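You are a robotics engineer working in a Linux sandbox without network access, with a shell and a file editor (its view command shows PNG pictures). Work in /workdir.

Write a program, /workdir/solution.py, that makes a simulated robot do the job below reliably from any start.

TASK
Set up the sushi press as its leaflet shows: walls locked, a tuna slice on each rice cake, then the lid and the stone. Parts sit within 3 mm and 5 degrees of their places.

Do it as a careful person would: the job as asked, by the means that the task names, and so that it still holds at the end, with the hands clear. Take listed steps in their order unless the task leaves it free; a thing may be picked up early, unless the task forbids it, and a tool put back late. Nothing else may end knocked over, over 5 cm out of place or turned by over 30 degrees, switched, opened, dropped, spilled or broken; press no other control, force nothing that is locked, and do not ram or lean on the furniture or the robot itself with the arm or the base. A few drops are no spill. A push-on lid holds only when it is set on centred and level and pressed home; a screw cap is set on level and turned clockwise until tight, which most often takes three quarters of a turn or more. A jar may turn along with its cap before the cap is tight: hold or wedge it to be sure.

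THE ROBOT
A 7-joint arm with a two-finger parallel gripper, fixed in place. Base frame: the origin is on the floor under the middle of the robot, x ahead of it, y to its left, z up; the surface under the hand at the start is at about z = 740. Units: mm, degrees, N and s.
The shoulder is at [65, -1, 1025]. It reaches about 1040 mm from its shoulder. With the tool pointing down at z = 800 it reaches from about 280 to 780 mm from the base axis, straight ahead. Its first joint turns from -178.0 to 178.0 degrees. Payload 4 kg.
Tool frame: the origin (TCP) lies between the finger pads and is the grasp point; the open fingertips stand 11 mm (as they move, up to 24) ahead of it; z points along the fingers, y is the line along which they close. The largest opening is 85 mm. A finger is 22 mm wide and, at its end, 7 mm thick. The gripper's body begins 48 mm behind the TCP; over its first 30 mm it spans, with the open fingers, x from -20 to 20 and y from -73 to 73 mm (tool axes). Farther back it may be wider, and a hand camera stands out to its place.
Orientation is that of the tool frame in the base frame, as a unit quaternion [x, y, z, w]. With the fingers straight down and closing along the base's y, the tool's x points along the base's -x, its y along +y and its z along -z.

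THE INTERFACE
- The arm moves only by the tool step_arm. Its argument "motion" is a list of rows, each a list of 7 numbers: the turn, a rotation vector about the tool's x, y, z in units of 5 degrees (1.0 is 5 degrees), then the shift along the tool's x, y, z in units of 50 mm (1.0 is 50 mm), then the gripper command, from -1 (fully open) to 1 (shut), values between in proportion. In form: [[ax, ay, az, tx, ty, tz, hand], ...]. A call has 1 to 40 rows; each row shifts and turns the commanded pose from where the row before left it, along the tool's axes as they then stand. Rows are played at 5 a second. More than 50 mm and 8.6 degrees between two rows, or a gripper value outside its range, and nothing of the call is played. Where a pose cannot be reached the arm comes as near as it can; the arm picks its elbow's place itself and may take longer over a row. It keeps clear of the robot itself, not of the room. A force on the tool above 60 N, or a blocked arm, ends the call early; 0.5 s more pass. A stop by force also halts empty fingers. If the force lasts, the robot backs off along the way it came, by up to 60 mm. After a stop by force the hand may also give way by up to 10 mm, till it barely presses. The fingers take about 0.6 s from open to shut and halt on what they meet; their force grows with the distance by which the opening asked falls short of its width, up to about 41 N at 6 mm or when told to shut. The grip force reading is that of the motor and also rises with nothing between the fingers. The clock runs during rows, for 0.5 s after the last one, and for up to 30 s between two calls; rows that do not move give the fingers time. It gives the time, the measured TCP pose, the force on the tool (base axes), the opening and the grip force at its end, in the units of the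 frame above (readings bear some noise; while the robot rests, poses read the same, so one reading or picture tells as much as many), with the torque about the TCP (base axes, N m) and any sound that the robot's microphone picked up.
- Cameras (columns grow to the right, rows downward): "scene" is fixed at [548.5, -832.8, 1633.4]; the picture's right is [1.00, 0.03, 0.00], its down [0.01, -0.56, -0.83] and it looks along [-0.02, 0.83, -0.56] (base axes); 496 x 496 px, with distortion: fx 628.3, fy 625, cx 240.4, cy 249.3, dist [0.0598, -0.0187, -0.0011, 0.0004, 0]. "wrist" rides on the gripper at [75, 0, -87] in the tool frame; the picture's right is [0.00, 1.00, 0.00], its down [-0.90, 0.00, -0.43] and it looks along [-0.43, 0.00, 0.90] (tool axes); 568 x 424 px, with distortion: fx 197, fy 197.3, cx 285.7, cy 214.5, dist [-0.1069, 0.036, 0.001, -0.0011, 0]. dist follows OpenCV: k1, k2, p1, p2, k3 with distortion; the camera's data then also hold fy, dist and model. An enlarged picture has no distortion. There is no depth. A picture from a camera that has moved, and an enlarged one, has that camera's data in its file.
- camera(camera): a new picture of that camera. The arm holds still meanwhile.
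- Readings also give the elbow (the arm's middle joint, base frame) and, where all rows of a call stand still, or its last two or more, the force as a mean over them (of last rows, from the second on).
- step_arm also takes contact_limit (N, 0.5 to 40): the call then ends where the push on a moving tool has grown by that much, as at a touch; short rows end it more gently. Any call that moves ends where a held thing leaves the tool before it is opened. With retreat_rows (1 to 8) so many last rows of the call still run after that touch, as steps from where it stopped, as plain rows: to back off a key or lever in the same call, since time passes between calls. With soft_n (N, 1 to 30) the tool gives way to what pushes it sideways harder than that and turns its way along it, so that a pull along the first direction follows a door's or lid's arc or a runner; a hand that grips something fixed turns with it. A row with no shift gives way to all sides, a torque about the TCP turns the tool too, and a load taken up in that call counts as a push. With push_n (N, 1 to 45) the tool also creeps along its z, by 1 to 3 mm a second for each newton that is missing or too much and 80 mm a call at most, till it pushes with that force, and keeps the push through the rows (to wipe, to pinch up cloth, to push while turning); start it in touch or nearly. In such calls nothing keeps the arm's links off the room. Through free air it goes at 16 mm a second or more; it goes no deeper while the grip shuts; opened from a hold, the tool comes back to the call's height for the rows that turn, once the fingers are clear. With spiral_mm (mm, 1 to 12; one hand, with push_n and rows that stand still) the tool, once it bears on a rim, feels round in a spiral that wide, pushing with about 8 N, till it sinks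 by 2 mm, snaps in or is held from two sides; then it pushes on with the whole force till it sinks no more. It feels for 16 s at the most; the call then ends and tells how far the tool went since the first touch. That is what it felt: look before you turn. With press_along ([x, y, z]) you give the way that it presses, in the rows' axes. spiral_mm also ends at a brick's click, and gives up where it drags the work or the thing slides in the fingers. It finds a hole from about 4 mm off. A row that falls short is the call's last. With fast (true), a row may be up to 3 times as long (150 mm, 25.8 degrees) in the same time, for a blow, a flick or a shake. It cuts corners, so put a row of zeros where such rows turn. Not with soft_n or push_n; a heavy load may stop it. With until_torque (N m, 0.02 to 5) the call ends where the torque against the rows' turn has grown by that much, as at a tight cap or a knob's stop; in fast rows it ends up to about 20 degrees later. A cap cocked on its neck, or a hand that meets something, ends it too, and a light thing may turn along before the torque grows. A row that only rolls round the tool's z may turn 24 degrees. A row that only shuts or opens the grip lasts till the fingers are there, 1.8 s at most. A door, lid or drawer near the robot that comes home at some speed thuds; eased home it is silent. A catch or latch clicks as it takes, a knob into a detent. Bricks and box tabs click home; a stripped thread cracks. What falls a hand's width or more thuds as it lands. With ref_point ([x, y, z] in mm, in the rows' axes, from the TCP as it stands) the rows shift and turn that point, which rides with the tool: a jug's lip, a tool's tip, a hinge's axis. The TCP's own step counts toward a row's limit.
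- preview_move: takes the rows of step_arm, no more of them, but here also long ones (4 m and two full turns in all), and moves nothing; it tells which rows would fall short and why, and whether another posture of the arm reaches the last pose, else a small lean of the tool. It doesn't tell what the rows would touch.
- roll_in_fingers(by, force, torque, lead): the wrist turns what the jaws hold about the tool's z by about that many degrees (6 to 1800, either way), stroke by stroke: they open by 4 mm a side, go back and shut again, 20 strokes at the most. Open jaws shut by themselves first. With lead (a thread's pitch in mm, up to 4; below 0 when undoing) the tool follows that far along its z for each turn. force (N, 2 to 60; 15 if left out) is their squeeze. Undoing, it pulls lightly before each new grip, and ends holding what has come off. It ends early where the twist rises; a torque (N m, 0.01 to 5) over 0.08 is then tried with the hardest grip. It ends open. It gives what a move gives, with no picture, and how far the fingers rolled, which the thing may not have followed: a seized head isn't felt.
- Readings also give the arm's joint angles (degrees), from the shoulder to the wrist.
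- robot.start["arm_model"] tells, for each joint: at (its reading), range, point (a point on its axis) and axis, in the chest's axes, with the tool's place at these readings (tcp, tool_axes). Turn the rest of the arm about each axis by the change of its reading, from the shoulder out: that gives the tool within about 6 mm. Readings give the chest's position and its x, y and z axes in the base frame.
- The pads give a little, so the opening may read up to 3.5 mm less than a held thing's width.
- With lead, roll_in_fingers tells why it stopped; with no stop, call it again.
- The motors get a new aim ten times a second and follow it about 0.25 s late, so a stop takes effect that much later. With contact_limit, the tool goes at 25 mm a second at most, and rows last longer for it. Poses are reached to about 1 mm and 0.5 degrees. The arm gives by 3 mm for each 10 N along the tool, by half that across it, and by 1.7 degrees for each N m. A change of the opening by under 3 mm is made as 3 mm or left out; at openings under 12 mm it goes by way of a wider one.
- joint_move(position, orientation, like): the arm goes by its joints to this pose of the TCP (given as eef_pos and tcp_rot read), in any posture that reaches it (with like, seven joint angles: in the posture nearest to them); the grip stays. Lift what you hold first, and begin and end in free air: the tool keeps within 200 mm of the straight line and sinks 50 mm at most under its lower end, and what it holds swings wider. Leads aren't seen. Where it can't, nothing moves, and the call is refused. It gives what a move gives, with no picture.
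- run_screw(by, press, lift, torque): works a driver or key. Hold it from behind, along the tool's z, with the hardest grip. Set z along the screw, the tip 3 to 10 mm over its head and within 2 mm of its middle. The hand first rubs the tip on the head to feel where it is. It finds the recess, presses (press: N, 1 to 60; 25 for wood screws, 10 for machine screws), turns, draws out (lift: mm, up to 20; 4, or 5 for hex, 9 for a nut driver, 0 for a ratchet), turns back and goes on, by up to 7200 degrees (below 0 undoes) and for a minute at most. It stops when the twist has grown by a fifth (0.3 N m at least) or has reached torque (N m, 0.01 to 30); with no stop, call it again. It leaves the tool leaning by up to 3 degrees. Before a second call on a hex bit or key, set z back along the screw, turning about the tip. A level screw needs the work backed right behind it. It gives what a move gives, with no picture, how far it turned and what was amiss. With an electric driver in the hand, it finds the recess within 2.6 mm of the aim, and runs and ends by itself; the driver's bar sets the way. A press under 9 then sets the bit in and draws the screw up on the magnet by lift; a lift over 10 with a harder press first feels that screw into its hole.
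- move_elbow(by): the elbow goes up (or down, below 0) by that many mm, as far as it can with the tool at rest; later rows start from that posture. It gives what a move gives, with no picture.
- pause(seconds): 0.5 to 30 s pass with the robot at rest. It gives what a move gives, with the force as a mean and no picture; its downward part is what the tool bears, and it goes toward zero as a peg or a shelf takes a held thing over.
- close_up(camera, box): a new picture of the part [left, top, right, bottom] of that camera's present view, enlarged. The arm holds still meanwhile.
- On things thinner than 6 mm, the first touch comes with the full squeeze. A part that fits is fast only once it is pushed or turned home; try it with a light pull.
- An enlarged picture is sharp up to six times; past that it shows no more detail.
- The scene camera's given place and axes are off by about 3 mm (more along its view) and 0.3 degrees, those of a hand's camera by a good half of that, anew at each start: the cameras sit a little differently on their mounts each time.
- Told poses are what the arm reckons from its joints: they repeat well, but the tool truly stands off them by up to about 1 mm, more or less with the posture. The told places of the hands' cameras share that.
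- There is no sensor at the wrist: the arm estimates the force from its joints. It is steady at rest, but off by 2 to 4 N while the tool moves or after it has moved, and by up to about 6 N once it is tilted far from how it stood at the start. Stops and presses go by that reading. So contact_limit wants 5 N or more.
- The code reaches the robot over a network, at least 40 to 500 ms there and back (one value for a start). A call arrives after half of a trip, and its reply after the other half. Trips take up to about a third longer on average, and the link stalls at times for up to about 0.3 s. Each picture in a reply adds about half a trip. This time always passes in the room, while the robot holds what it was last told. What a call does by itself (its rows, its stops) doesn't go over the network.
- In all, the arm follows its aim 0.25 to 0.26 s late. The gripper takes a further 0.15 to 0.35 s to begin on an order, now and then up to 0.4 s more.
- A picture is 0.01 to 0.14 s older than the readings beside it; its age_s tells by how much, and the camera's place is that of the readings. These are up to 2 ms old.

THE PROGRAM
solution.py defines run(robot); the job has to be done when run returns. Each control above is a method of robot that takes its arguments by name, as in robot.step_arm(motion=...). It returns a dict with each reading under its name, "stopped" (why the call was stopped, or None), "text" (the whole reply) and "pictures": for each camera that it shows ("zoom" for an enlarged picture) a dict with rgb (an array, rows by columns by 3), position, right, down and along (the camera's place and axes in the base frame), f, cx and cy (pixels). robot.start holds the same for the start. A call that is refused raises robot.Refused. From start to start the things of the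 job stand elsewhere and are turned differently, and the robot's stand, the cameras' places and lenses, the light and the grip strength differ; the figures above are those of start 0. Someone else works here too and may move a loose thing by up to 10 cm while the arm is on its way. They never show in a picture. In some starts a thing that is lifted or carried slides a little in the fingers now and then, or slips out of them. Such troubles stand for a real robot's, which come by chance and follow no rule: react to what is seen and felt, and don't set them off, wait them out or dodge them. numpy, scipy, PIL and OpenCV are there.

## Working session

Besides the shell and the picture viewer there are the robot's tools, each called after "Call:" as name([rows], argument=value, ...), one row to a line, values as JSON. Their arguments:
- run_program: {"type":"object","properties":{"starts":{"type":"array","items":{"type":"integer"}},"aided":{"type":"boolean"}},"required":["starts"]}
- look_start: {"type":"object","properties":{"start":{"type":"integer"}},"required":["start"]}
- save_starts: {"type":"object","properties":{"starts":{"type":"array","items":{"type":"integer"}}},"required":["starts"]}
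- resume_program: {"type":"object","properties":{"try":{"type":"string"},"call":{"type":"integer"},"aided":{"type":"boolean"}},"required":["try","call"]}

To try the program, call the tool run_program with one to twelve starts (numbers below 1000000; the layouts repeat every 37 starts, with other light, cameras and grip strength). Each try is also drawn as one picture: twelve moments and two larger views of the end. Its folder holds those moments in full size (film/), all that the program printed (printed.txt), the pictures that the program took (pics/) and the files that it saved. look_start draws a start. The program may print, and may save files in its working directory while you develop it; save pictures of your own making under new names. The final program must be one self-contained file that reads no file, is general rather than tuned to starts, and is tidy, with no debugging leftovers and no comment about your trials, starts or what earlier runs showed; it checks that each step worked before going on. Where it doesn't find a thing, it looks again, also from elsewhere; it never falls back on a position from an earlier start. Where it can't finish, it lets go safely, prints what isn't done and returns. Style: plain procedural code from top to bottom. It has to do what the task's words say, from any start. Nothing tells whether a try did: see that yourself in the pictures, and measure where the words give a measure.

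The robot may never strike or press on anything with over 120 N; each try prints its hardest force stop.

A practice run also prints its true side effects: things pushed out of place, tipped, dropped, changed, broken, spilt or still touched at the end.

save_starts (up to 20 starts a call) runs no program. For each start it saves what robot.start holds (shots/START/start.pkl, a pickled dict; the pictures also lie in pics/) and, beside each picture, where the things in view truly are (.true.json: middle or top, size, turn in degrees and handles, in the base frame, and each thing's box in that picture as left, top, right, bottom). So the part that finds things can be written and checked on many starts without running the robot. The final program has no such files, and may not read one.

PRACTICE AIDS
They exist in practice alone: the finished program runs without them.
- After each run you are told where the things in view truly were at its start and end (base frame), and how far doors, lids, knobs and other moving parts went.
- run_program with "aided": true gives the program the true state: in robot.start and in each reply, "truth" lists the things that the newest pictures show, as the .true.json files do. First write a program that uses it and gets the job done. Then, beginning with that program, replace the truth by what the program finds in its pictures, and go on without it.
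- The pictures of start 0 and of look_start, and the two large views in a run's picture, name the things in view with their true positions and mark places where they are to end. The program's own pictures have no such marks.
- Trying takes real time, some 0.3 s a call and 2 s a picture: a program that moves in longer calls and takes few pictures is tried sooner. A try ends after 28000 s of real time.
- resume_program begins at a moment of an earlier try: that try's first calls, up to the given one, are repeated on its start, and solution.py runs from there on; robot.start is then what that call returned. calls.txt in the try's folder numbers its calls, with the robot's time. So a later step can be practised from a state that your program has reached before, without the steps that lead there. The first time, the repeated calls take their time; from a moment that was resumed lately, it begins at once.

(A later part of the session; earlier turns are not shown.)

```bash
cd /workdir && cat src/e_arm.py src/f_plan.py
```

```text
# ---------------------------------------------------------------- the arm

SHOULDER = np.array([60.0, 0.0, 1025.0])
UPPER_ARM, FOREARM, HAND = 420.8, 314.4, 309.5
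STRETCH = 729.0  # the farthest that the wrist is asked to go from the shoulder
DOWN = np.diag([1.0, -1.0, -1.0])  # fingers down, the camera on the far side
SIGHT = np.array([-0.43, 0, 0.9])  # where the hand's camera looks, in the tool frame
ARM = {}  # the robot, its last readings and the opening asked of it


class Setback(Exception):
    """A step went wrong in a way that calls for a new look and another try."""


class GiveUp(Exception):
    """The job can't be finished."""


def tool_pose(readings=None):
    readings = readings or ARM["readings"]
    return pose(readings["eef_pos"], Rotation.from_quat(readings["tcp_rot"]).as_matrix())


def wrist_of(tool):
    return tool[:3, 3] - HAND * tool[:3, 2] - SHOULDER


def joints_for(tool):
    """The joint angles that give a pose with the elbow up."""
    wrist = wrist_of(tool)
    span = np.linalg.norm(wrist)
    rise, dip = (np.degrees(np.arccos(min(1, (a ** 2 + span ** 2 - b ** 2) / (2 * a * span))))
                 for a, b in ((UPPER_ARM, FOREARM), (FOREARM, UPPER_ARM)))
    pitch = np.degrees(np.arccos(wrist[2] / span))
    hand = (turn(EZ, heading(wrist)) @ turn(EY, pitch + dip)).T @ tool[:3, :3] @ turn(EZ, 180)
    bend = np.degrees(np.arccos(np.clip(hand[2, 2], -1, 1)))
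    roll = heading([hand[0, 0] + hand[1, 1], hand[1, 0] - hand[0, 1]])
    swivel = heading(hand[:, 2])
    if abs(swivel) > 100:
        swivel, bend = wrapped(swivel + 180), -bend
    return np.array([heading(wrist), pitch - rise, 0, rise + dip, -swivel, bend,
                     wrapped(swivel - roll)])


def reachable(tool):
    """Whether the arm takes this pose with some room left in every joint."""
    wrist = wrist_of(tool)
    return (270 < np.linalg.norm(wrist) <= STRETCH + 0.5 and np.hypot(*wrist[:2]) > 190
            and (abs(joints_for(tool)[5:]) < [110, 160]).all())


def leaned(tool):
    """The pose, leaned outward about its TCP as far as the arm's length asks for."""
    if np.linalg.norm(wrist_of(tool)) <= STRETCH:
        return tool
    leans = np.arange(0, 60, 0.25)[:, None] * (turn(EZ, heading(tool[:3, 3] - SHOULDER)) @ -EY)
    wrists = tool[:3, 3] - HAND * Rotation.from_rotvec(np.radians(leans)).apply(tool[:3, 2])
    spans = np.maximum(np.linalg.norm(wrists - SHOULDER, axis=1), STRETCH)
    return nudged(tool, np.r_[leans[spans.argmin()], 0, 0, 0])


def to_polar(tool):
    """Bearing, range and height of a pose, its lean (two angles) and its twist."""
    offset = tool[:3, 3] - SHOULDER
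    axes = turn(EZ, -heading(offset)) @ tool[:3, :3]
    lean = unit(np.cross(-EZ, axes[:, 2])) * np.arccos(np.clip(-axes[2, 2], -1, 1))
    twist = heading(Rotation.from_rotvec(-lean).apply(axes[:, 0]))
    return np.r_[heading(offset), np.hypot(*offset[:2]), tool[2, 3], np.degrees(lean[:2]), twist]


def from_polar(polar):
    bearing = turn(EZ, polar[0])
    lean = Rotation.from_rotvec(np.radians([polar[3], polar[4], 0])).as_matrix()
    return pose(bearing @ [polar[1], 0, polar[2]] + SHOULDER * [1, 1, 0],
                bearing @ lean @ turn(EZ, polar[5]) @ DOWN)


def straight(start, end, step, turn_step=5):
    """Poses along the straight way, at most a step apart."""
    change = np.r_[turn_between(start, end), end[:3, 3] - start[:3, 3]]
    count = 1 + int(max(np.linalg.norm(change[3:]) / step, np.linalg.norm(change[:3]) / turn_step))
    return [nudged(start, change * (k + 1) / count) for k in range(count)]


def arc(start, end):
    """Poses that sweep round the robot, start and end gently, and don't wind up the wrist."""
    a, b = to_polar(start), to_polar(end)
    knots = [from_polar(a + (b - a) * t) for t in np.linspace(0, 1, 5)]
    count = 1 + int(sum(max(np.linalg.norm(q[:3, 3] - p[:3, 3]) / 33,
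                            np.linalg.norm(turn_between(p, q)) / 6)
                        for p, q in zip(knots, knots[1:])))
    times = np.arange(count + 1) / count
    return [from_polar(a + (b - a) * t) for t in times - np.sin(2 * np.pi * times) / 22]


def rows_for(path):
    """The rows of step_arm that lead the tool along these poses."""
    rows, last = [], tool_pose()
    for goal in path:
        for here in straight(last, leaned(goal), 49, 8.4):
            step = inverse(last) @ here
            rows.append(np.r_[turn_between(np.eye(4), step) / 5, step[:3, 3] / 50,
                              1 - ARM["opening"] / 42.5].tolist())
            last = here
    return rows


def falls_short(path):
    """Whether the arm, from its present posture, would be unable to follow these poses."""
    while len(rows_for(path)) > 40:
        path = path[:-1]
    text = ARM["robot"].preview_move(motion=rows_for(path))["text"]
    return any(float(mm) > 4 or float(angle) > 3
               for mm, angle in re.findall(r"short by ([\d.]+) mm and ([\d.]+) degrees", text))


def go_by_joints(goal):
    """Takes the arm to a pose in free air and to its elbow-up posture there, if it can."""
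    try:
        ARM["readings"] = ARM["robot"].joint_move(
            position=goal[:3, 3].tolist(), like=joints_for(goal).tolist(),
            orientation=Rotation.from_matrix(goal[:3, :3]).as_quat().tolist())
    except ARM["robot"].Refused as reason:
        print("The arm keeps its posture:", reason)


def play(path, **options):
    """Sends the tool along these poses. Gives why it was stopped, or None."""
    rows = rows_for(path)
    for first in range(0, len(rows), 40):
        ARM["readings"] = ARM["robot"].step_arm(motion=rows[first:first + 40], **options)
        if ARM["readings"]["stopped"]:
            return ARM["readings"]["stopped"]
    return None


def follow(path):
    """Moves through free air."""
    stopped = play(path)
    if stopped:
        raise Setback(stopped)


def settle(goal, within_mm=0.35):
    """Goes straight to a pose nearby and works off what is left."""
    for _ in range(4):
        here = tool_pose()
        if (np.linalg.norm(here[:3, 3] - goal[:3, 3]) < within_mm
                and np.linalg.norm(turn_between(here, leaned(goal))) < 0.7 * within_mm):
            return
        follow(straight(here, goal, 15))
    if np.linalg.norm(tool_pose()[:3, 3] - goal[:3, 3]) > 3:
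        raise Setback("the arm doesn't get to its pose")


def feel_to(goal, force):
    """Goes straight to a pose or to a touch. Gives how far short of the pose it ended."""
    way = unit(goal[:3, 3] - tool_pose()[:3, 3])
    stopped = play(straight(tool_pose(), goal, 5), contact_limit=force)
    if stopped and "left the tool" in stopped:
        raise Setback(stopped)
    return (goal[:3, 3] - tool_pose()[:3, 3]) @ way


def set_opening(width):
    """Drives the fingers to an opening. Gives the opening that results."""
    ARM["opening"] = float(np.clip(width, 0, 85))
    ARM["readings"] = ARM["robot"].step_arm(motion=[[0] * 6 + [1 - ARM["opening"] / 42.5]])
    return ARM["readings"]["gripper_width"]


def snap(points=None):
    """An enlarged picture of these points, or of all that lies ahead of the fingers."""
    first, tool = ARM["robot"].start, tool_pose()
    picture = first["pictures"]["wrist"]
    size = np.array(picture["rgb"].shape[1::-1])
    low, high = size * [0.19, 0], size * [0.81, 0.63]
    if points is not None:
        camera = inverse(tool_pose(first)) @ told_camera(picture)
        local = apply(inverse(tool @ camera), points)
        rays = local[:, :2] / np.maximum(local[:, 2:], 30)
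        rays *= 1 + picture["dist"][0] * np.minimum((rays ** 2).sum(1, keepdims=True), 0.8)
        pixels = picture["f"] * rays + [picture["cx"], picture["cy"]]
        low = np.clip(pixels.min(0) - 14, 0, size - 80)
        high = np.clip(pixels.max(0) + 14, low + 80, size)
    reply = ARM["robot"].close_up(camera="wrist", box=[int(v) for v in (*low, *high)])
    return make_view(reply["pictures"]["zoom"], tool, ARM["readings"]["gripper_width"])

# ---------------------------------------------------------------- choosing grips and ways

# The parts as last seen, the outline of the robot and of all places where parts were (extent,
# with its sides as the fence), and what the survey adds about the table.
WORK = {"parts": [], "base": None, "held": None, "extent": SHOULDER[None, :2]}
FOOD = ("rice cake", "tuna slice")
BOARD = 8.0  # the height allowed for whatever flat thing covers the table
# Where a part may be held: closing axis, middle and half sizes of the piece between the pads,
# and offsets along the part.
HOLDS = {
    "long wall": [(k, (0, 0, 0), (102, 6, 24), (0, -20, 20, -42, 42, -62, 62)) for k in (1, 2)],
    "short wall": [(k, (0, 0, 0), (50, 6, 24), (0, -14, 14, -28, 28)) for k in (1, 2)],
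    "lid": [(0, (0, 0, 8), (8, 20, 9), (-48, 48)), (1, (0, 0, -9), (74, 25, 8), (0, -20, 20))],
    "stone": [(k, (0, 0, 0), (37, 23, 22.5), (0, -12, 12)) for k in (0, 1, 2)],
    "rice cake": [(k, (0, 0, 0), (23.5, 23.5, 10), (0,)) for k in (0, 1)],
    "tuna slice": [(k, (0, 0, 0), (23, 23, 5.5), (0,)) for k in (0, 1)],
}


def all_but(part):
    """The known parts without this one, or without the one that it is a planned stand-in for."""
    return [other for other in WORK["parts"] if other is not part.get("of", part)]


def cloud(part):
    model = SHAPES[part["kind"]]
    return apply(part["pose"], np.vstack([model["edges"][:, 0], model["faces"][:, 0]]))


def beyond_fence(spots):
    return (spots @ WORK["fence"][:, :2].T + WORK["fence"][:, 2]).max(-1)


def whole_hand(width):
    """The hand with its camera and the wrist behind it."""
    return np.vstack([hand_boxes(width), [[(38, -22, -112), (92, 22, -76)],
                                          [(-42, -42, -HAND - 40), (42, 42, -150)]]])


@functools.cache
def grips(kind):
    """The ways to hold a part: tool poses in the part's frame, widths, and how poor each is."""
    pad = np.array([(x, 0, -z) for x in spread(-11, 11, 3, 0) for z in spread(0, 24, 1, 0)])
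    found = []
    for (axis, middle, half, offsets), angle in itertools.product(HOLDS[kind], range(48)):
        across, half = np.eye(3)[axis], np.array(half)
        along = turn(across, 7.5 * angle) @ np.eye(3)[axis - 1]
        axes = np.array([np.cross(across, along), across, along]).T
        face = np.argmax(abs(along) / half)
        for offset, depth in itertools.product(offsets, (22, 16, 13, 10.5, 9, 7.5)):
            short = (half[face] - depth + 11 * abs(axes[face, 0])) / abs(along[face])
            tip = pose(middle + offset * EX - short * along, axes)
            sides = [apply(tip, pad + side * (half[axis] - 0.5) * EY) for side in (1, -1)]
            touched = [points[within(SHAPES[kind]["boxes"], points)] for points in sides]
            area = 3.1 * min(len(points) for points in touched)
            if area > 60:
                lever = np.linalg.norm(np.cross(np.vstack(touched).mean(0), across))
                cost = 300 / area + (lever / 40) ** 2 + 0.3 * depth * (kind in FOOD)
                found += [(tip @ pose(-fingertip(2 * half[axis]) * EZ, turn(EZ, roll)),
                           2 * half[axis], cost) for roll in (0, 180)]
    return [np.array(column) for column in zip(*found)]


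def obstacles(part):
    """Points on all that a hand at this part may meet, the part itself included."""
    points = [cloud(other) for other in all_but(part)]
    foot = cloud(part)[:, 2].min()
    level = TABLE + BOARD if foot < TABLE + 2 else min(foot, TABLE + BOARD)
    covered = WORK["covered"][np.hypot(*(WORK["covered"] - part["pose"][:2, 3]).T) < 170]
    points = np.vstack(points + [cloud(part), np.c_[covered, np.full(len(covered), level)]])
    return points[np.linalg.norm(points - part["pose"][:3, 3], axis=1) < 330]


def clearance(tool, width, opening, points):
    """The least gap between the points and a hand that opens from width to opening.

    The hand must also keep above the table, and near the room that the job's things take up.
    """
    boxes = whole_hand(opening)
    boxes[:4, 1, 2] += fingertip(width) - fingertip(opening)
    hand = apply(tool, corners(boxes))
    gap = min(hand[:, 2].min() - TABLE,
              (70 + 0.5 * (hand[:, 2] - TABLE) - beyond_fence(hand[:, :2])).min())
    local = apply(inverse(tool), points)
    local = local[(abs(local[:, :2]) < 105).all(1) & (local[:, 2] < 35)][:, None]
    gaps = np.maximum(boxes[:, 0] - local, local - boxes[:, 1]).max(-1)
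    return min(gap, (gaps - 5 * (boxes[:, 1, 2] < -40)).min(initial=99))


def room_for_hand(tool, width, points, plays):
    """How far the fingers can open past the width here, and what that lack of room costs."""
    for play_mm in plays:
        if width + play_mm <= 85 and clearance(tool, width, width + play_mm, points) > 0.9:
            return width + play_mm, 12 / play_mm
    tight = clearance(tool, width, width + plays[-1], points)
    return width + plays[-1], 8 - 2 * tight if tight > -1.5 else np.inf


def posture_cost(tool):
    if not reachable(leaned(tool)):
        return np.inf
    lean = np.linalg.norm(turn_between(tool, leaned(tool)))
    return (lean / 2.5) ** 2 + (to_polar(tool)[5] / 130) ** 4 if lean < 6 else np.inf


def drop_height(kind, tool, width, points):
    """How far above this pose the fingers have to stay, so that food drops the rest of the way."""
    lift = 0
    while kind in FOOD and lift < 45:
        gap = clearance(shifted(tool, lift * EZ), width, width + 6, points)
        if gap > 1:
            break
        lift += 1.2 - gap
    return lift


def best_move(part, goals, steepest, takes):
    """The best grip that takes a part to one of the goals, where the tool tilts by steepest at most.

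    takes keeps what has been worked out about each grip on the part as it lies.
    """
    frames, widths, costs = grips(part["kind"])
    start = part["pose"] @ frames
    options = []
    for goal in goals:
        end = goal @ frames
        tilts = np.degrees(np.arccos(np.clip([-start[:, 2, 2], -end[:, 2, 2]], -1, 1)))
        over = [np.linalg.norm(tools[:, :3, 3] - HAND * tools[:, :3, 2] - SHOULDER, axis=1)
                - STRETCH for tools in (start, end)]
        aslant = np.degrees(np.arccos(-end[:, 2, :3] @ SIGHT)) - 26
        total = (costs + ((tilts / 22) ** 2 + (np.maximum(over, 0) / 20) ** 2).sum(0)
                 + (np.maximum(aslant, 0) / 18) ** 2)
        low = np.minimum(*[tools[:, 2, 3] + fingertip(widths) * tools[:, 2, 2]
                           - 11 * abs(tools[:, 2, 0]) for tools in (start, end)])
        usable = (tilts[0] < 62) & (tilts[1] < steepest) & (np.max(over, 0) < 32) & (low > TABLE)
        around = obstacles({"kind": part["kind"], "pose": goal, "of": part.get("of", part)})
        options += [(total[k], k, goal, around) for k in np.nonzero(usable)[0]]
    here, best, tried = obstacles(part), {"cost": np.inf}, 0
    for cost, k, goal, there in sorted(options, key=lambda option: option[0]):
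        if cost + 2 > best["cost"] or tried > 150:
            break
        if k not in takes:
            strain = posture_cost(start[k])
            opening, lack = (room_for_hand(start[k], widths[k], here, (18, 12, 8, 5))
                             if strain < np.inf else (0, 0))
            takes[k] = opening, strain + lack
        cost += takes[k][1]
        if cost < best["cost"]:
            cost += posture_cost(goal @ frames[k])
        if cost < best["cost"]:
            tried += 1
            lift = drop_height(part["kind"], goal @ frames[k], widths[k], there)
            goal = shifted(goal, lift * EZ)
            release, lack = room_for_hand(goal @ frames[k], widths[k], there, (12, 6))
            if cost + lack + lift / 20 < best["cost"]:
                best = {"cost": cost + lack + lift / 20, "grip": frames[k], "width": widths[k],
                        "opening": takes[k][0], "release": release, "goal": goal, "lift": lift}
    return best if best["cost"] < np.inf else None


def spare_places(part, turns):
    """Sets of poses, with these axes, that put a part on the bare table: one set for each spot."""
    bare, spots = WORK["bare"].astype(np.uint8), WORK["spots"]
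    for other in all_but(part):
        outline = np.int32((cloud(other)[:, :2] - spots[0, 0]) / CELL)
        cv2.fillConvexPoly(bare, cv2.convexHull(outline), 0)
    room = CELL * cv2.distanceTransform(bare, cv2.DIST_L2, 3)
    worth = (np.minimum(room, 110) - 0.25 * abs(np.linalg.norm(spots - SHOULDER[:2], axis=-1) - 520)
             - 0.1 * np.linalg.norm(spots - WORK["base"]["pose"][:2, 3], axis=-1))
    worth[(room < 25) | (beyond_fence(spots) > 40)] = -np.inf
    while worth.max() > -np.inf:
        spot, places = spots.reshape(-1, 2)[worth.argmax()], []
        for axes in turns:
            place = pose([*spot, TABLE + abs(axes[2]) @ SHAPES[part["kind"]]["half"]], axes)
            foot = (cloud({"kind": part["kind"], "pose": place})[None, :, :2] - spots[0, 0]) / CELL
            if sample(room, foot).min() > 12:
                places.append(place)
        worth[np.linalg.norm(spots - spot, axis=-1) < (70 if places else 25)] = -np.inf
        if places:
            yield places


def all_round(rests):
    return [turn(EZ, yaw) @ rest for rest in rests for yaw in range(0, 360, 30)]


def nearer_upright(place):
    """The ways to lie that follow on this pose: a part is righted by way of standing on its end."""
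    return [RESTS[side] for side in
            (["+z"] if max(abs(place[2, 0]), place[2, 2]) > 0.7 else ["+x", "-x"])]


def plan(part, goals):
    """A move to one of the goals or, if there is none, to a stop on the table on the way there."""
    kind, takes = part["kind"], {}
    steepest = 10 if kind in FOOD else 16 if "wall" in kind else 47
    move = best_move(part, goals, steepest, takes)
    if move:
        return dict(move, in_press=True)
    for rests in (nearer_upright(part["pose"]), [levelled(part["pose"])[:3, :3]]):
        for places in itertools.islice(spare_places(part, all_round(rests)), 3):
            moves = filter(None, (best_move(part, [place], 62, takes) for place in places))
            ways = []
            for move in sorted(moves, key=lambda move: move["cost"])[:6]:
                there, retakes = {"kind": kind, "pose": move["goal"], "of": part}, {}
                onward = spare_places(there, all_round(nearer_upright(there["pose"])))
                ahead = best_move(there, goals, steepest, retakes)
                cost = ahead["cost"] if ahead else 8 + (
                    best_move(there, next(onward, []), 62, retakes) or {"cost": np.inf})["cost"]
                ways.append(dict(move, cost=move["cost"] + cost, in_press=False))
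            best = min(ways, key=lambda way: way["cost"], default=None)
            if best and best["cost"] < np.inf:
                return best
    return None


def lifted(tool, margin):
    """The pose, raised until the hand and what it holds are so far above all other parts."""
    held, points = WORK["held"], corners(whole_hand(ARM["opening"]))
    if held:
        load = apply(inverse(held["grip"]), corners(SHAPES[held["kind"]]["boxes"]))
        points = np.vstack([points, load])
    tops = [cloud(part)[:, 2].max() for part in WORK["parts"] if part is not held]
    return shifted(tool, EZ * max(0, max(tops + [TABLE + 60]) + margin - apply(tool, points)[:, 2].min()))


def way_to(goal):
    """Poses that lead up, across above all the parts, and down to the goal."""
    here = tool_pose()
    across = [lifted(tool, 18) for tool in arc(here, goal)]
    up = straight(here, across[0], 22) if across[0][2, 3] > here[2, 3] + 1 else []
    down = straight(across[-1], goal, 22) if across[-1][2, 3] > goal[2, 3] + 1 else []
    return up + across[1:] + down


def aloft(tool):
    """A pose like this one, high up and well within reach."""
    polar = to_polar(tool)
    polar[1] = np.clip(polar[1], 430, 520)
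    return leaned(lifted(from_polar(polar), 170))


def travel(goal):
    """Takes the tool to a pose. A posture that doesn't lead there is changed high above the table."""
    joints, empty = ARM["readings"]["joint angles"], not WORK["held"]
    if empty and abs(joints[2]) > 25:
        ARM["readings"] = ARM["robot"].move_elbow(by=250)
    path = way_to(goal)
    if (empty and abs(joints[4]) > 110) or falls_short(path):
        follow(way_to(aloft(tool_pose())))
        go_by_joints(aloft(goal))
        path = way_to(goal)
    follow(path)
```

```bash
cd /workdir && cat harness.py solution_harness.py solution_chaos.py sm.py lg.sh sheet.py; python3 sm.py 026
```

```text
"""dev harness: logs what core does; solution.py = 'from harness import run'"""
import sys,pickle,time,traceback,os; sys.path.insert(0,'/workdir')
import numpy as np,cv2
import core as C
from tools import draw,desc
np.set_printoptions(suppress=True,precision=2,linewidth=200)
LOG=[];N=[0]
OUT=open('log.txt','w',buffering=1)
import builtins
def print(*a,**k): builtins.print(*a,file=OUT)
C.print=lambda *a:(print(*a),builtins.print('[%.0f]'%C.ARM['readings'].get('time',0),str(' '.join(map(str,a)))[:90]))
def P(*a): print('[%6.1f]'%C.ARM['readings'].get('time',0),*a)
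def wrap(name,after=None,before=None):
    f=getattr(C,name)
    def g(*a,**k):
        if before: before(*a,**k)
        t=time.process_time()
        r=f(*a,**k)
        if after: after(r,time.process_time()-t,*a,**k)
        return r
    setattr(C,name,g)
def state(): return dict(parts=[dict(p) for p in C.WORK['parts']],mount=C.MOUNT.copy(),tint=dict(C.TINT))
mv=C.make_view
def make_view(p,t=None,w=None):
    v=mv(p,t,w);v['n']=len(LOG)
    LOG.append(dict(picture={k:x for k,x in p.items()},tool=t,width=w,tag=TAG[0],**state()));VIEWS.append(v);return v
VIEWS=[];TAG=['']
C.make_view=make_view
def overlay(tag,k=1,parts=None):
    for v in VIEWS[-k:]:
        LOG[v['n']]['after']=state()
        cv2.imwrite('o%03d_%s.jpg'%(v['n'],tag),draw(v,parts or C.WORK['parts'])[...,::-1],[1,88])
def rel(p):
    T=C.inverse(C.WORK['base']['pose'])@p['pose']
    return 'rel %s rot %s'%(T[:3,3],C.turn_between(np.eye(4),T) if abs(T[0,0])>.99 and T[0,0]>0 else np.r_[np.degrees(T[2,1]),np.degrees(-T[2,0]),C.heading(T[:,0])])
def sup(p,k=1): return C.support(p,VIEWS[-k:],C.WORK['parts'])
def listing(*a,**k):
    for p in C.WORK['parts']:
        if 'step' not in p: print('      ',p['kind'],desc(p['pose']),'s%.2f'%p.get('support',0))
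    P('missing',C.missing())
def tag(n): return lambda *a,**k:TAG.__setitem__(0,n)
wrap('survey',listing,tag('survey'))
wrap('look_near',lambda r,t,c:(P('look_near',c,'cpu %.0f'%t),listing(),overlay('near',4)),tag('near'))
wrap('calibrate',lambda r,t,e:P('mount',C.MOUNT,'base',desc(C.WORK['base']['pose'])),tag('calib'))
wrap('inspect',lambda r,t,p:(P('inspect',p['kind'],r,desc(p['pose']),'s%.2f'%sup(p,2)),overlay('inspect',2)),tag('inspect'))
def plan_after(r,t,p,g):
    if 'of' not in p:
        P('plan',r and r['in_press'],'cpu %.1f'%t,r and 'cost %.1f width %g open %g release %g lift %.1f grip %s from %s to %s'%(r['cost'],r['width'],r['opening'],r['release'],r['lift'],r['grip'][:3,3],C.to_polar(p['pose']@r['grip']).round(),C.to_polar(r['goal']@r['grip']).round()))
wrap('plan',plan_after,lambda p,g:pickle.dump((C.WORK,p,g),open('plan%03d.pkl'%len(LOG),'wb')))
CUR=[None]
def closing(k,w,q):
    p=CUR[0];v=VIEWS[-1];P('  hover',desc(p['pose']),'s%.2f'%sup(p),near(p),'joints',np.round(C.ARM['readings']['joint angles']));overlay('hover')
wrap('close_on',None,closing)
wrap('pick',None,lambda p,*a:(tag('hover')(),CUR.__setitem__(0,p)))
wrap('put',None,tag('put'))
wrap('set_opening',lambda r,t,w:P('  opening',w,'->',r,C.ARM['readings']['finger_force']))
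wrap('feel_to',lambda r,t,g,f:P('  feel short %.2f'%r,'side',(g[:3,3]-C.tool_pose()[:3,3]),'F',C.ARM['readings']['wrist_force'],C.ARM['readings']['stopped'] or ''))
G=[None]
def grip_after(r,t,v):
    p=C.WORK['held'];d=C.inverse(p['grip'])@G[0]
    P('  in hand',r,'s%.2f'%sup(p),near(p),'slid(tool)',C.inverse(p['grip'])[:3,3]-C.inverse(G[0])[:3,3],C.turn_between(C.inverse(G[0]),C.inverse(p['grip'])),'w',C.ARM['readings']['gripper_width'],'f',C.ARM['readings']['finger_force'],'joints',np.round(C.ARM['readings']['joint angles']));overlay('put')
wrap('measure_grip',grip_after,lambda v:G.__setitem__(0,C.WORK['held']['grip']))
wrap('measure_press',lambda r,t,v:P('  press',r,desc(C.WORK['base']['pose']),'s%.2f'%sup(C.WORK['base'],len(v))))
wrap('sits_right',lambda r,t,p,s:(P('SITS',s,p['kind'],r,rel(p),'s%.2f'%sup(p),near(p)),overlay('sits')),tag('sits'))
wrap('play',lambda r,t,path,**k:r and not k and P('  STOP',r,C.tool_pose()[:3,3]))
wrap('go_by_joints',lambda r,t,g:P('BYJOINTS',C.to_polar(g).round(),np.round(C.ARM['readings']['joint angles']),C.ARM['readings']['stopped']),lambda g:P('  from',np.round(C.ARM['readings']['joint angles'])))
wrap('falls_short',lambda r,t,p:r and P('  falls short',C.to_polar(p[-1]).round()))
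wrap('close_on',lambda r,t,k,w,m:k in C.FOOD and P('  GRIP',k[:4],'%.1f %.1f %.1f'%(C.ARM['opening'],C.ARM['readings']['gripper_width'],C.ARM['readings']['finger_force'])))
LIMIT=[14]
def limit(c):
    LIMIT[0]-=1
    if LIMIT[0]<0: raise C.GiveUp('harness limit')
wrap('look_near',None,limit)
CHAOS=dict(p=0,kinds=None,left=0)
import random
_follow=C.follow
def follow(path):
    h=C.WORK['held']
    if h and len(path)>8 and TAG[0]=='put' and CHAOS['left']>0 and (not CHAOS['kinds'] or h['kind'] in CHAOS['kinds']) and not CHAOS.get('done')==len(C.open_steps()):
        B=C.inverse(C.WORK['base']['pose'])
        ks=[k for k,t in enumerate(path) if (abs((B@t@C.inverse(h['grip']))[:2,3])<[110,65]).all()]
        if ks and random.random()<CHAOS['p']:
            k=random.choice(ks[:max(2,len(ks)//2)]);CHAOS['left']-=1;CHAOS['done']=len(C.open_steps())
            _follow(path[:k+1]);P('CHAOS drop',h['kind'],(B@C.tool_pose()@C.inverse(h['grip']))[:3,3])
            w=C.ARM['opening'];so(C.ARM['readings']['gripper_width']+8);so(w)
            raise C.Setback('the held thing left the tool')
    return _follow(path)
C.follow=follow;so=C.set_opening
TRUTH=[None]
def truths(kind):
    from tools import KIND
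    T=TRUTH[0] or []
    if isinstance(T,dict): T=T['things']
    return [(t['centre'],t['yaw'],t['tilt']) for t in T if KIND.get(t['name'])==kind]
def near(p):
    T=truths(p['kind'])
    if not T: return ''
    c,y,t=min(T,key=lambda t:np.linalg.norm(np.array(t[0])-p['pose'][:3,3]))
    return 'TRUE-fit %s yaw %g tilt %g'%((np.array(c)-p['pose'][:3,3]).round(1),y,t)
class Spy:
    def __init__(s,r): s.r=r
    def __getattr__(s,n):
        f=getattr(s.r,n)
        if n!='close_up': return f
        def g(**k):
            r=f(**k);TRUTH[0]=r.get('truth');return r
        return g
def run(robot):
    robot=Spy(robot)
    t=time.time()
    try: C.run(robot)
    except BaseException: traceback.print_exc(file=sys.stdout)
    P('end; open',C.open_steps());P('end; real %.0f s cpu %.0f s, pictures %d'%(time.time()-t,time.process_time(),len(LOG)))
    pickle.dump(LOG,open('log.pkl','wb'));pickle.dump(C.WORK,open('work.pkl','wb'))
import sys; sys.path.insert(0,'/workdir')
from harness import run
import sys; sys.path.insert(0,'/workdir')
import harness
from harness import run
harness.CHAOS.update(p=1,left=8,kinds=None);harness.LIMIT[0]=24
"""sm.py RUNPREFIX: one-line-per-start summary of harness logs"""
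import glob,sys,re,numpy as np
for d in sorted(glob.glob('/workdir/runs/%s*'%sys.argv[1])):
    out=[];rows=open(d+'/log.txt').read().splitlines()
    for l in rows:
        m=re.search(r'SITS (\d+) .* (True|False) rel \[(.*?)\] rot \[(.*?)\] s(\S+)',l)
        if m:
            k=int(m[1]);p=np.array(m[3].split(),float);r=np.array(m[4].split(),float)
            g=[(0,32,28),(0,-32,28),(81,0,28),(-81,0,28),(0,0,22),(50,0,22),(-50,0,22),(0,0,37.5),(50,0,37.5),(-50,0,37.5),(0,0,60),(0,0,81.5)][k]
            r[2]=(r[2]+45)%90-45
            out.append('%d:%.1f/%.0f%s'%(k,np.linalg.norm(p-g),np.linalg.norm(r),'' if m[2]=='True' else '!'))
        elif re.match('Trying|Stopped|Not done|The ',l): out.append('<'+re.sub('Trying again: |the |stopped in |; .*','',l)[:42]+'>')
        elif 'BYJOINTS' in l: out.append('J')
        elif re.search(r'opening 4[2-4][.0-9]* -> ',l) and float(l.split()[-1])>7: out.append('KICK%s'%l.split()[-1])
        elif 'CHAOS' in l: out.append('DROP')
        elif 'plan False' in l: out.append('via')
        elif 'end; real' in l: out.append(l.split('end;')[1])
    print(d.split('/')[-1],' '.join(out))
#!/bin/bash
# lg.sh run-prefix [grep-pattern] [width]   (an exact folder name selects only that run)
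D=$(ls -d /workdir/runs/$1 2>/dev/null || ls -d /workdir/runs/$1*)
for d in $D; do echo "== $(basename $d)"; grep -v '^       ' $d/log.txt | grep -E "${2:-.}" | sed 's/  */ /g; s/stopped in row/stop/; s/the force on the tool changed.*/force/; s/; the commanded pose.*//; s/joints.*//' | cut -c1-${3:-170}; done | head -${N:-60}
"""sheet.py run i j k ... : log pictures with the model drawn as it stood afterwards"""
from tools import *
L=loadlog(sys.argv[1]);a=sys.argv[2:]
if not a: print(' '.join('%d:%s'%(i,e['tag']) for i,e in enumerate(L) if e['tag'] not in('survey','calib','near')));sys.exit()
ims=[]
for k in a:
    i=int(k.rstrip('r'));e=L[i];v=logview(e)
    im=draw(v,[] if k[-1]=='r' else e.get('after',e)['parts']);cv2.putText(im,'%d %s'%(i,e['tag']),(5,22),0,.7,(255,255,0),2);ims.append(im)
sheet(ims,3 if len(ims)>4 else 2,400)
026_start11 0:0.2/1 1:0.5/0 2:0.8/0 3:1.3/0 4:0.8/0 5:1.4/0 6:0.9/0 7:0.9/0 8:1.5/0 9:1.8/1 10:1.2/0 11:0.6/0  real 394 s cpu 32 s, pictures 80
026_start19 0:0.7/0 1:0.2/0 2:1.0/0 3:0.9/0 4:1.1/0 <rice cake doesn't show in fingers> <row 14: held thing left tool> via 5:1.8/0 6:1.1/0 7:0.4/0 8:0.5/1 9:1.0/1 10:0.4/1 11:0.5/0  real 498 s cpu 47 s, pictures 101
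026_start23 0:0.4/0 via via <fingers didn't close on long wall> J via via 1:0.5/0 2:0.5/0 3:1.4/1 <row 8: held thing left tool> 4:1.5/0 5:3.1/1! <rice cake doesn't sit right> <there is no way to take rice cake> <there is no way to take rice cake> <Stopped: there is no way to take rice cake> <Not done: rice cake, rice cake, tuna slice>  real 422 s cpu 51 s, pictures 100
026_start25 0:0.5/0 1:0.2/0 2:0.7/0 3:0.5/0 <rice cake doesn't show in fingers> 4:0.6/0 5:1.1/0 6:1.6/0 7:0.8/1 <row 6: held thing left tool> 8:0.4/0 9:0.9/0 10:0.5/1 11:1.2/1  real 475 s cpu 38 s, pictures 100
026_start34 <row 5: held thing left tool> 0:0.4/0 via <long wall isn't where it was> via J via J 1:0.6/0 2:0.5/0 3:0.6/0 4:0.4/0 5:2.3/0 6:0.5/0 7:0.6/1 8:2.0/0 9:0.6/0 10:0.1/0 11:0.6/0  real 522 s cpu 42 s, pictures 103
026_start9 0:0.2/0 1:0.7/0 2:1.1/0 via J via 3:0.8/0 4:0.2/0 5:1.2/0 6:0.7/0 7:1.2/0 8:1.2/1 9:0.9/1 10:0.5/0 11:0.7/0  real 467 s cpu 36 s, pictures 89
```

```bash
cd /workdir && N=120 ./lg.sh 026_start23 . 190 | sed -n 1,200p | awk 'NR>28' | cut -c1-200
```

```text
[ 157.7] opening 0 -> 0.0 16.9
Trying again: the fingers didn't close on the long wall
[ 157.7] falls short [ 3. 415. 995. 0. -0. -0.]
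[ 159.5] from [ 31. 64. 24. 28. 3. 118. 44.]
[ 162.5] BYJOINTS [ 3. 430. 1139. 0. -0. -0.] [ 3. 16. 0. 70. 0. 94. 0.] None
[ 169.4] press True [623.74 277.27 751.77] yaw 0.03 tilt 0.00 s0.99
[ 169.4] look_near [570.12 123.66 842.86] cpu 3
[ 169.4] missing []
[ 177.1] inspect long wall True [472.14 185.61 746.56] yaw 148.64 tilt 90.00 s0.87
[ 177.1] plan False cpu 1.0 cost 31.9 width 48 open 66 release 60 lift 0.0 grip [ 1.51 18.49 0. ] from [ 24. 451. 765. 37. 25. -56.] to [ 14. 505. 840. -11. -44. -14.]
[ 186.1] feel short 0.09 side [ 0.14 -0.21 -0.36] F [-2.4, -0.5, -0.9] 
[ 186.1] hover [472.73 185.61 746.56] yaw 148.70 tilt 89.99 s0.92 TRUE-fit [-0.7 0.4 -0.6] yaw 149 tilt 90 
[ 187.8] opening 0 -> 47.9 22.0
[ 194.6] in hand True s0.94 TRUE-fit [ 0.3 0.7 -1. ] yaw -154 tilt 90 slid(tool) [-0.26 -0.06 0.18] [-0.1 -0.3 -0.15] w 47.9 f 22.5 
[ 199.2] feel short 14.37 side [ -0.01 0.45 -14.37] F [-1.8, 0.1, 0.5] stop 4: force
[ 200.3] opening 60 -> 59.9 0.1
[ 211.2] inspect long wall True [567.89 124.66 842.94] yaw 131.36 tilt 89.99 s0.97
[ 211.2] plan False cpu 0.2 cost 13.4 width 12 open 30 release 24 lift 0.0 grip [-7.1 0. 27.1] from [ 17. 530. 850. -43. 13. 73.] to [ 14. 516. 791. -11. -44. -14.]
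[ 221.0] feel short -0.17 side [-0.35 -0.16 0.41] F [-3.0, 0.5, -1.3] 
[ 221.0] hover [567.51 124.54 842.9 ] yaw 133.97 tilt 89.99 s0.85 TRUE-fit [ 0.5 -0.5 -0.9] yaw 180 tilt 90 
[ 222.2] opening 0 -> 12.0 22.0
[ 229.6] in hand True s0.93 TRUE-fit [ 1. -0.3 -0.1] yaw 0 tilt 0 slid(tool) [ 0.15 -0. 0.05] [ 0.02 -0.06 -0.02] w 12.0 f 22.4 
[ 232.0] feel short 14.02 side [ -1.1 -0.4 -14.02] F [-2.8, -0.2, -0.3] stop 4: force
[ 233.1] opening 24 -> 24.1 0.0
[ 241.1] inspect long wall True [568.74 125.46 765.4 ] yaw -0.11 tilt 0.00 s0.97
[ 241.1] plan True cpu 0.0 cost 2.4 width 12 open 30 release 24 lift 0.0 grip [-0. 0. 26.5] from [ 14. 524. 792. 0. 0. -14.] to [ 24. 615. 806. -0. 0. -23.]
[ 249.0] feel short -0.10 side [-0.71 0.99 0.09] F [-1.2, -0.5, -0.2] 
[ 249.0] hover [568.68 125.39 765.39] yaw -0.05 tilt 0.01 s0.96 TRUE-fit [ 0.3 -0.4 -1.4] yaw 0 tilt 0 
[ 250.2] opening 0 -> 12.0 21.7
[ 253.9] in hand True s0.92 TRUE-fit [ 0.2 0.2 -0.7] yaw 0 tilt 1 slid(tool) [-0.01 0.19 0.52] [ 0.1 -0.64 0.03] w 12.0 f 22.2 
[ 253.9] press True [624.08 276.88 751.92] yaw 0.10 tilt 0.00 s0.95
[ 259.0] feel short 14.83 side [ -0.15 -0.18 -14.84] F [0.2, -0.1, 0.8] stop 6: force
[ 260.1] opening 24 -> 24.1 0.0
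[ 261.5] press True [624.06 277.31 751.95] yaw 0.10 tilt 0.00 s0.93
[ 261.5] SITS 1 long wall True rel [ -0.44 -32.05 27.8 ] rot [0.1 0.13 0.26] s0.94 TRUE-fit [ 0.3 -0.3 0.3] yaw 0 tilt 0
[ 266.2] inspect short wall True [449.56 440.7 772.78] yaw 138.23 tilt 0.00 s0.92
[ 266.2] plan True cpu 0.4 cost 2.7 width 12 open 30 release 24 lift 0.0 grip [-0. 0. 26.5] from [ 49. 588. 799. -0. 0. 90.] to [ 23. 702. 806. 0. 0. 67.]
[ 275.9] feel short -0.28 side [ 0. -0.32 0.28] F [-0.8, 0.4, -0.3] 
[ 275.9] hover [449.5 440.68 772.78] yaw 138.20 tilt 0.00 s0.95 TRUE-fit [ 0.5 0.3 -0.8] yaw -42 tilt 0 
[ 277.1] opening 0 -> 12.0 22.2
[ 281.7] in hand True s0.89 TRUE-fit [ 0.2 0. -1.5] yaw -90 tilt 0 slid(tool) [0.06 0.16 8.4 ] [0.02 0.01 0.05] w 12.0 f 21.5 
[ 281.7] press True [624.18 277.63 752.02] yaw 0.05 tilt 0.01 s0.93
[ 282.8] in hand True s0.88 TRUE-fit [ 0.4 0.1 -1.3] yaw -90 tilt 0 slid(tool) [ 0.34 -0.17 -0.32] [-0.05 -0.23 -0.11] w 12.0 f 21.8 
[ 282.8] press True [623.98 277.55 752.08] yaw 0.11 tilt 0.00 s0.93
[ 289.7] feel short 14.92 side [ -0.3 -0.11 -14.92] F [-1.5, 1.6, -0.4] stop 14: force
[ 290.9] opening 24 -> 24.1 0.2
[ 292.2] press True [624.12 277.73 752.03] yaw 0.15 tilt 0.01 s0.94
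[ 292.2] SITS 2 short wall True rel [80.93 -0.47 28.18] rot [-0.07 -0.01 89.96] s0.94 TRUE-fit [-0. -0.5 -0.2] yaw -90 tilt 0
[ 297.6] inspect short wall True [359.98 520.46 772.52] yaw 138.27 tilt 0.00 s0.93
[ 297.6] plan True cpu 0.0 cost 2.6 width 12 open 30 release 24 lift 0.0 grip [-0. 0. 26.5] from [ 60. 601. 799. -0. 0. 78.] to [ 30. 557. 807. -0. -0. 60.]
[ 304.9] feel short -0.23 side [0.45 0.87 0.24] F [0.4, 1.1, -0.1] 
[ 304.9] hover [360.35 520.57 772.54] yaw 138.17 tilt 0.00 s0.95 TRUE-fit [-0.4 0.4 -0.5] yaw -42 tilt 0 
[ 306.1] opening 0 -> 12.0 22.2
[ 310.7] in hand True s0.91 TRUE-fit [0.7 0.6 0. ] yaw -90 tilt 1 slid(tool) [-0.35 0.06 7.78] [-0. -0.41 0.03] w 12.0 f 21.6 
[ 310.7] press True [624.31 277.84 752.06] yaw 0.15 tilt 0.00 s0.93
[ 311.7] in hand True s0.90 TRUE-fit [1. 0.2 0.3] yaw -90 tilt 0 slid(tool) [-0.23 0.09 0.03] [ 0. -0.14 0.05] w 12.0 f 22.0 
[ 311.7] press True [624.5 277.46 752.04] yaw -0.06 tilt 0.00 s0.95
[ 318.1] feel short 20.49 side [ 0.05 0.59 -20.49] F [-3.2, -1.2, -1.1] stop 13: force
[ 319.4] in hand True s0.89 TRUE-fit [0.6 0.1 0.2] yaw -90 tilt 0 slid(tool) [ 0.24 -0.11 -0.03] [-0.01 0.17 -0.06] w 12.0 f 22.0 
[ 319.4] press True [624.32 277.63 752.07] yaw 0.37 tilt 0.00 s0.93
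[ 326.1] feel short 13.29 side [ -0.32 1.02 -13.29] F [-1.9, 0.4, -1.3] stop 14: force
[ 327.3] opening 24 -> 24.1 0.1
[ 328.7] press True [624.91 277.57 752.04] yaw -0.09 tilt 0.00 s0.95
[ 328.7] SITS 3 short wall True rel [-81.43 -1.3 28.07] rot [-0.06 -0.1 90.49] s0.93 TRUE-fit [ 0.5 -0.4 -0.1] yaw -90 tilt 0
[ 333.8] inspect rice cake True [771.92 140.73 754.12] yaw 137.15 tilt 0.00 s0.94
[ 333.8] plan True cpu 0.1 cost 6.0 width 47 open 65 release 59 lift 0.0 grip [ 0. 0. 24.18] from [ 11. 726. 778. -0. -0. 36.] to [ 26. 629. 798. -0. -0. 64.]
[ 341.4] feel short -0.09 side [ 0.51 -0.04 0.09] F [-1.0, 0.8, -1.2] 
[ 341.4] hover [771.71 140.36 754.12] yaw 137.16 tilt 0.00 s0.90 TRUE-fit [ 0.3 -0.4 -0.1] yaw -43 tilt 0 
[ 342.5] opening 48.6 -> 48.4 0.0
[ 343.7] opening 44.4 -> 45.1 0.9
[ 346.9] GRIP rice 44.4 45.1 0.3
[ 350.4] STOP stop 8: the held thing left the tool
Trying again: stop 8: the held thing left the tool
[ 350.4] in hand False s0.12 TRUE-fit [ 32.2 -37.4 -77. ] yaw -31 tilt 11 slid(tool) [0. 0. 0.] [0. 0. 0.] w 44.5 f 0.0 
[ 351.9] opening 58.5 -> 58.5 0.1
[ 361.8] press True [625.07 278.28 751.94] yaw 0.13 tilt 0.00 s0.93
[ 361.8] look_near [696.82 222.35 832.02] cpu 3
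[ 361.8] missing []
[ 367.5] inspect rice cake True [728.93 184.7 754.59] yaw 57.86 tilt 0.02 s0.93
[ 367.5] plan True cpu 0.1 cost 6.0 width 47 open 65 release 59 lift 0.0 grip [-0. 0. 24.18] from [ 15. 694. 779. -0. -0. 42.] to [ 26. 630. 798. -0. -0. 64.]
[ 373.3] feel short -0.89 side [0.47 0.86 0.88] F [-1.0, -1.1, -1.8] 
[ 373.3] hover [727.88 184.85 754.6 ] yaw 58.06 tilt 0.03 s0.83 TRUE-fit [1.1 0.1 0.4] yaw -31 tilt 11 
[ 374.5] opening 48.2 -> 48.4 0.1
[ 376.5] opening 44.0 -> 54.0 0.1
[ 379.7] GRIP rice 44.0 44.8 1.6
[ 383.5] in hand True s0.55 TRUE-fit [ 1.3 0.3 -0.4] yaw 1 tilt 11 slid(tool) [ 0.09 -0.01 0.07] [-0.1 -0.03 0.06] w 44.8 f 2.1 
[ 383.5] press True [624.68 277.9 751.98] yaw -0.19 tilt 0.00 s0.93
[ 389.4] feel short 0.75 side [-0.58 0.6 -0.76] F [-2.0, 0.2, -1.0] 
[ 390.6] opening 59.0 -> 59.6 0.1
[ 391.9] press True [624.73 278.19 751.99] yaw -0.17 tilt 0.00 s0.90
[ 391.9] SITS 4 rice cake True rel [ 1.39 -0.6 22.15] rot [ 0.01 0.03 89.92] s0.90 TRUE-fit [ 0.9 0.4 -0.1] yaw 0 tilt 0
[ 397.1] inspect rice cake True [723.22 87.79 754.24] yaw 47.23 tilt 0.00 s0.92
```

```bash
cd /workdir && ls runs/026_start23 runs/026_start23/film; cat runs/026_start23/printed.txt | head -30; python3 sheet.py 026_start23
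```

```text
runs/026_start23:
calls.txt
film
film.png
log.pkl
log.txt
o020_inspect.jpg
o021_inspect.jpg
o022_hover.jpg
o023_put.jpg
o024_put.jpg
o025_sits.jpg
o026_inspect.jpg
o027_inspect.jpg
o028_hover.jpg
o029_put.jpg
o030_inspect.jpg
o031_inspect.jpg
o032_hover.jpg
o033_near.jpg
o034_near.jpg
o035_near.jpg
o036_near.jpg
o037_inspect.jpg
o038_inspect.jpg
o039_hover.jpg
o040_put.jpg
o041_inspect.jpg
o042_inspect.jpg
o043_hover.jpg
o044_put.jpg
o045_inspect.jpg
o046_inspect.jpg
o047_hover.jpg
o048_put.jpg
o049_sits.jpg
o050_inspect.jpg
o051_inspect.jpg
o052_hover.jpg
o053_put.jpg
o054_put.jpg
o055_sits.jpg
o056_inspect.jpg
o057_inspect.jpg
o058_hover.jpg
o059_put.jpg
o060_put.jpg
o061_put.jpg
o062_sits.jpg
o063_inspect.jpg
o064_inspect.jpg
o065_hover.jpg
o066_put.jpg
o067_near.jpg
o068_near.jpg
o069_near.jpg
o070_near.jpg
o071_inspect.jpg
o072_inspect.jpg
o073_hover.jpg
o074_put.jpg
o075_sits.jpg
o076_inspect.jpg
o077_inspect.jpg
o078_hover.jpg
o079_put.jpg
o081_sits.jpg
o082_near.jpg
o083_near.jpg
o084_near.jpg
o085_near.jpg
o086_inspect.jpg
o087_inspect.jpg
o088_near.jpg
o089_near.jpg
o090_near.jpg
o091_near.jpg
o092_inspect.jpg
o093_inspect.jpg
o094_near.jpg
o095_near.jpg
o096_near.jpg
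o097_near.jpg
o098_inspect.jpg
o099_inspect.jpg
pics
plan022.pkl
plan028.pkl
plan032.pkl
plan039.pkl
plan043.pkl
plan047.pkl
plan052.pkl
plan058.pkl
plan065.pkl
plan073.pkl
plan078.pkl
plan088.pkl
plan094.pkl
plan100.pkl
printed.txt
solution.py
work.pkl

runs/026_start23/film:
00_0s.png
01_23s.png
02_58s.png
03_79s.png
04_105s.png
05_134s.png
06_173s.png
07_218s.png
08_271s.png
09_318s.png
10_397s.png
11_473s.png
[158] Trying again: the fingers didn't close on the long wall
[350] Trying again: stopped in row 8: the held thing left the tool; the commanded pose is now th
[423] Trying again: the rice cake doesn't sit right
[440] Trying again: there is no way to take the rice cake
[454] Trying again: there is no way to take the rice cake
[469] Stopped: there is no way to take the rice cake
[469] Not done: rice cake, rice cake, tuna slice, tuna slice, tuna slice, lid, stone
0: 1: 20:inspect 21:inspect 22:hover 23:put 24:put 25:sits 26:inspect 27:inspect 28:hover 29:put 30:inspect 31:inspect 32:hover 37:inspect 38:inspect 39:hover 40:put 41:inspect 42:inspect 43:hover 44:put 45:inspect 46:inspect 47:hover 48:put 49:sits 50:inspect 51:inspect 52:hover 53:put 54:put 55:sits 56:inspect 57:inspect 58:hover 59:put 60:put 61:put 62:sits 63:inspect 64:inspect 65:hover 66:put 71:inspect 72:inspect 73:hover 74:put 75:sits 76:inspect 77:inspect 78:hover 79:put 80:sits 81:sits 86:inspect 87:inspect 92:inspect 93:inspect 98:inspect 99:inspect
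```

```bash
cd /workdir && N=300 ./lg.sh 026_start23 . 190 | awk 'NR>119' | cut -c1-200; python3 sheet.py 026_start23 73r 74r 75 79 80r 81r
```

```text
[ 397.1] inspect rice cake True [723.22 87.79 754.24] yaw 47.23 tilt 0.00 s0.92
[ 397.1] plan True cpu 1.2 cost 7.3 width 47 open 65 release 59 lift 28.5 grip [-0. 0. 24.18] from [ 8. 669. 778. -0. 0. 40.] to [ 24. 674. 827. 0. -0. -25.]
[ 405.1] feel short 0.09 side [-0.14 -0.58 -0.09] F [0.0, 1.3, -1.0] 
[ 405.1] hover [722.86 87.82 754.23] yaw 47.15 tilt 0.00 s0.83 TRUE-fit [ 0.1 0.2 -0.2] yaw -43 tilt 0 
[ 406.3] opening 48.6 -> 48.4 0.0
[ 407.3] opening 44.4 -> 45.1 0.8
[ 410.4] GRIP rice 44.4 45.1 0.8
[ 414.6] in hand True s0.65 TRUE-fit [-0.5 0.2 -2.9] yaw -90 tilt 1 slid(tool) [1.15 0.01 0.37] [ 0.07 -0.23 0.18] w 45.1 f 1.5 
[ 414.6] press True [624.5 277.47 752.01] yaw 0.15 tilt 0.00 s0.93
[ 419.2] feel short -0.90 side [ 0.77 -0.26 0.92] F [-1.4, -2.4, -0.3] 
[ 420.4] opening 59.0 -> 59.1 0.1
[ 421.7] press True [624.48 277.22 751.97] yaw 0.18 tilt 0.00 s0.94
[ 423.3] press True [625.16 277.55 752.04] yaw 0.13 tilt 0.00 s0.96
[ 423.3] SITS 5 rice cake False rel [47.22 -1.36 22.42] rot [0.09 0.15 1.02] s0.77 TRUE-fit [2.6 0.7 8.5] yaw -90 tilt 26
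Trying again: the rice cake doesn't sit right
[ 430.8] press True [625.12 277.27 751.84] yaw 0.20 tilt 0.00 s0.86
[ 430.8] look_near [672.38 276.3 774.45] cpu 5
[ 430.8] missing []
[ 439.6] inspect rice cake True [674.7 277.51 783.86] yaw -0.54 tilt 25.34 s0.87
[ 439.6] plan None cpu 0.9 None
Trying again: there is no way to take the rice cake
[ 448.4] press True [625.08 277.46 751.85] yaw 0.18 tilt 0.01 s0.85
[ 448.4] look_near [674.7 277.51 783.86] cpu 2
[ 448.4] missing []
[ 454.3] inspect rice cake True [675. 277.09 784.2 ] yaw -0.23 tilt 25.83 s0.86
[ 454.3] plan None cpu 0.9 None
Trying again: there is no way to take the rice cake
[ 463.2] press True [625.22 277.4 751.86] yaw 0.21 tilt 0.00 s0.83
[ 463.2] look_near [675. 277.09 784.2 ] cpu 2
[ 463.2] missing []
[ 469.2] inspect rice cake True [674.99 277.24 784.92] yaw 0.58 tilt 25.40 s0.86
[ 469.2] plan None cpu 0.9 None
Stopped: there is no way to take the rice cake
Not done: rice cake, rice cake, tuna slice, tuna slice, tuna slice, lid, stone
[ 472.8] end; open [5, 6, 7, 8, 9, 10, 11]
[ 472.8] end; real 422 s cpu 51 s, pictures 100
```

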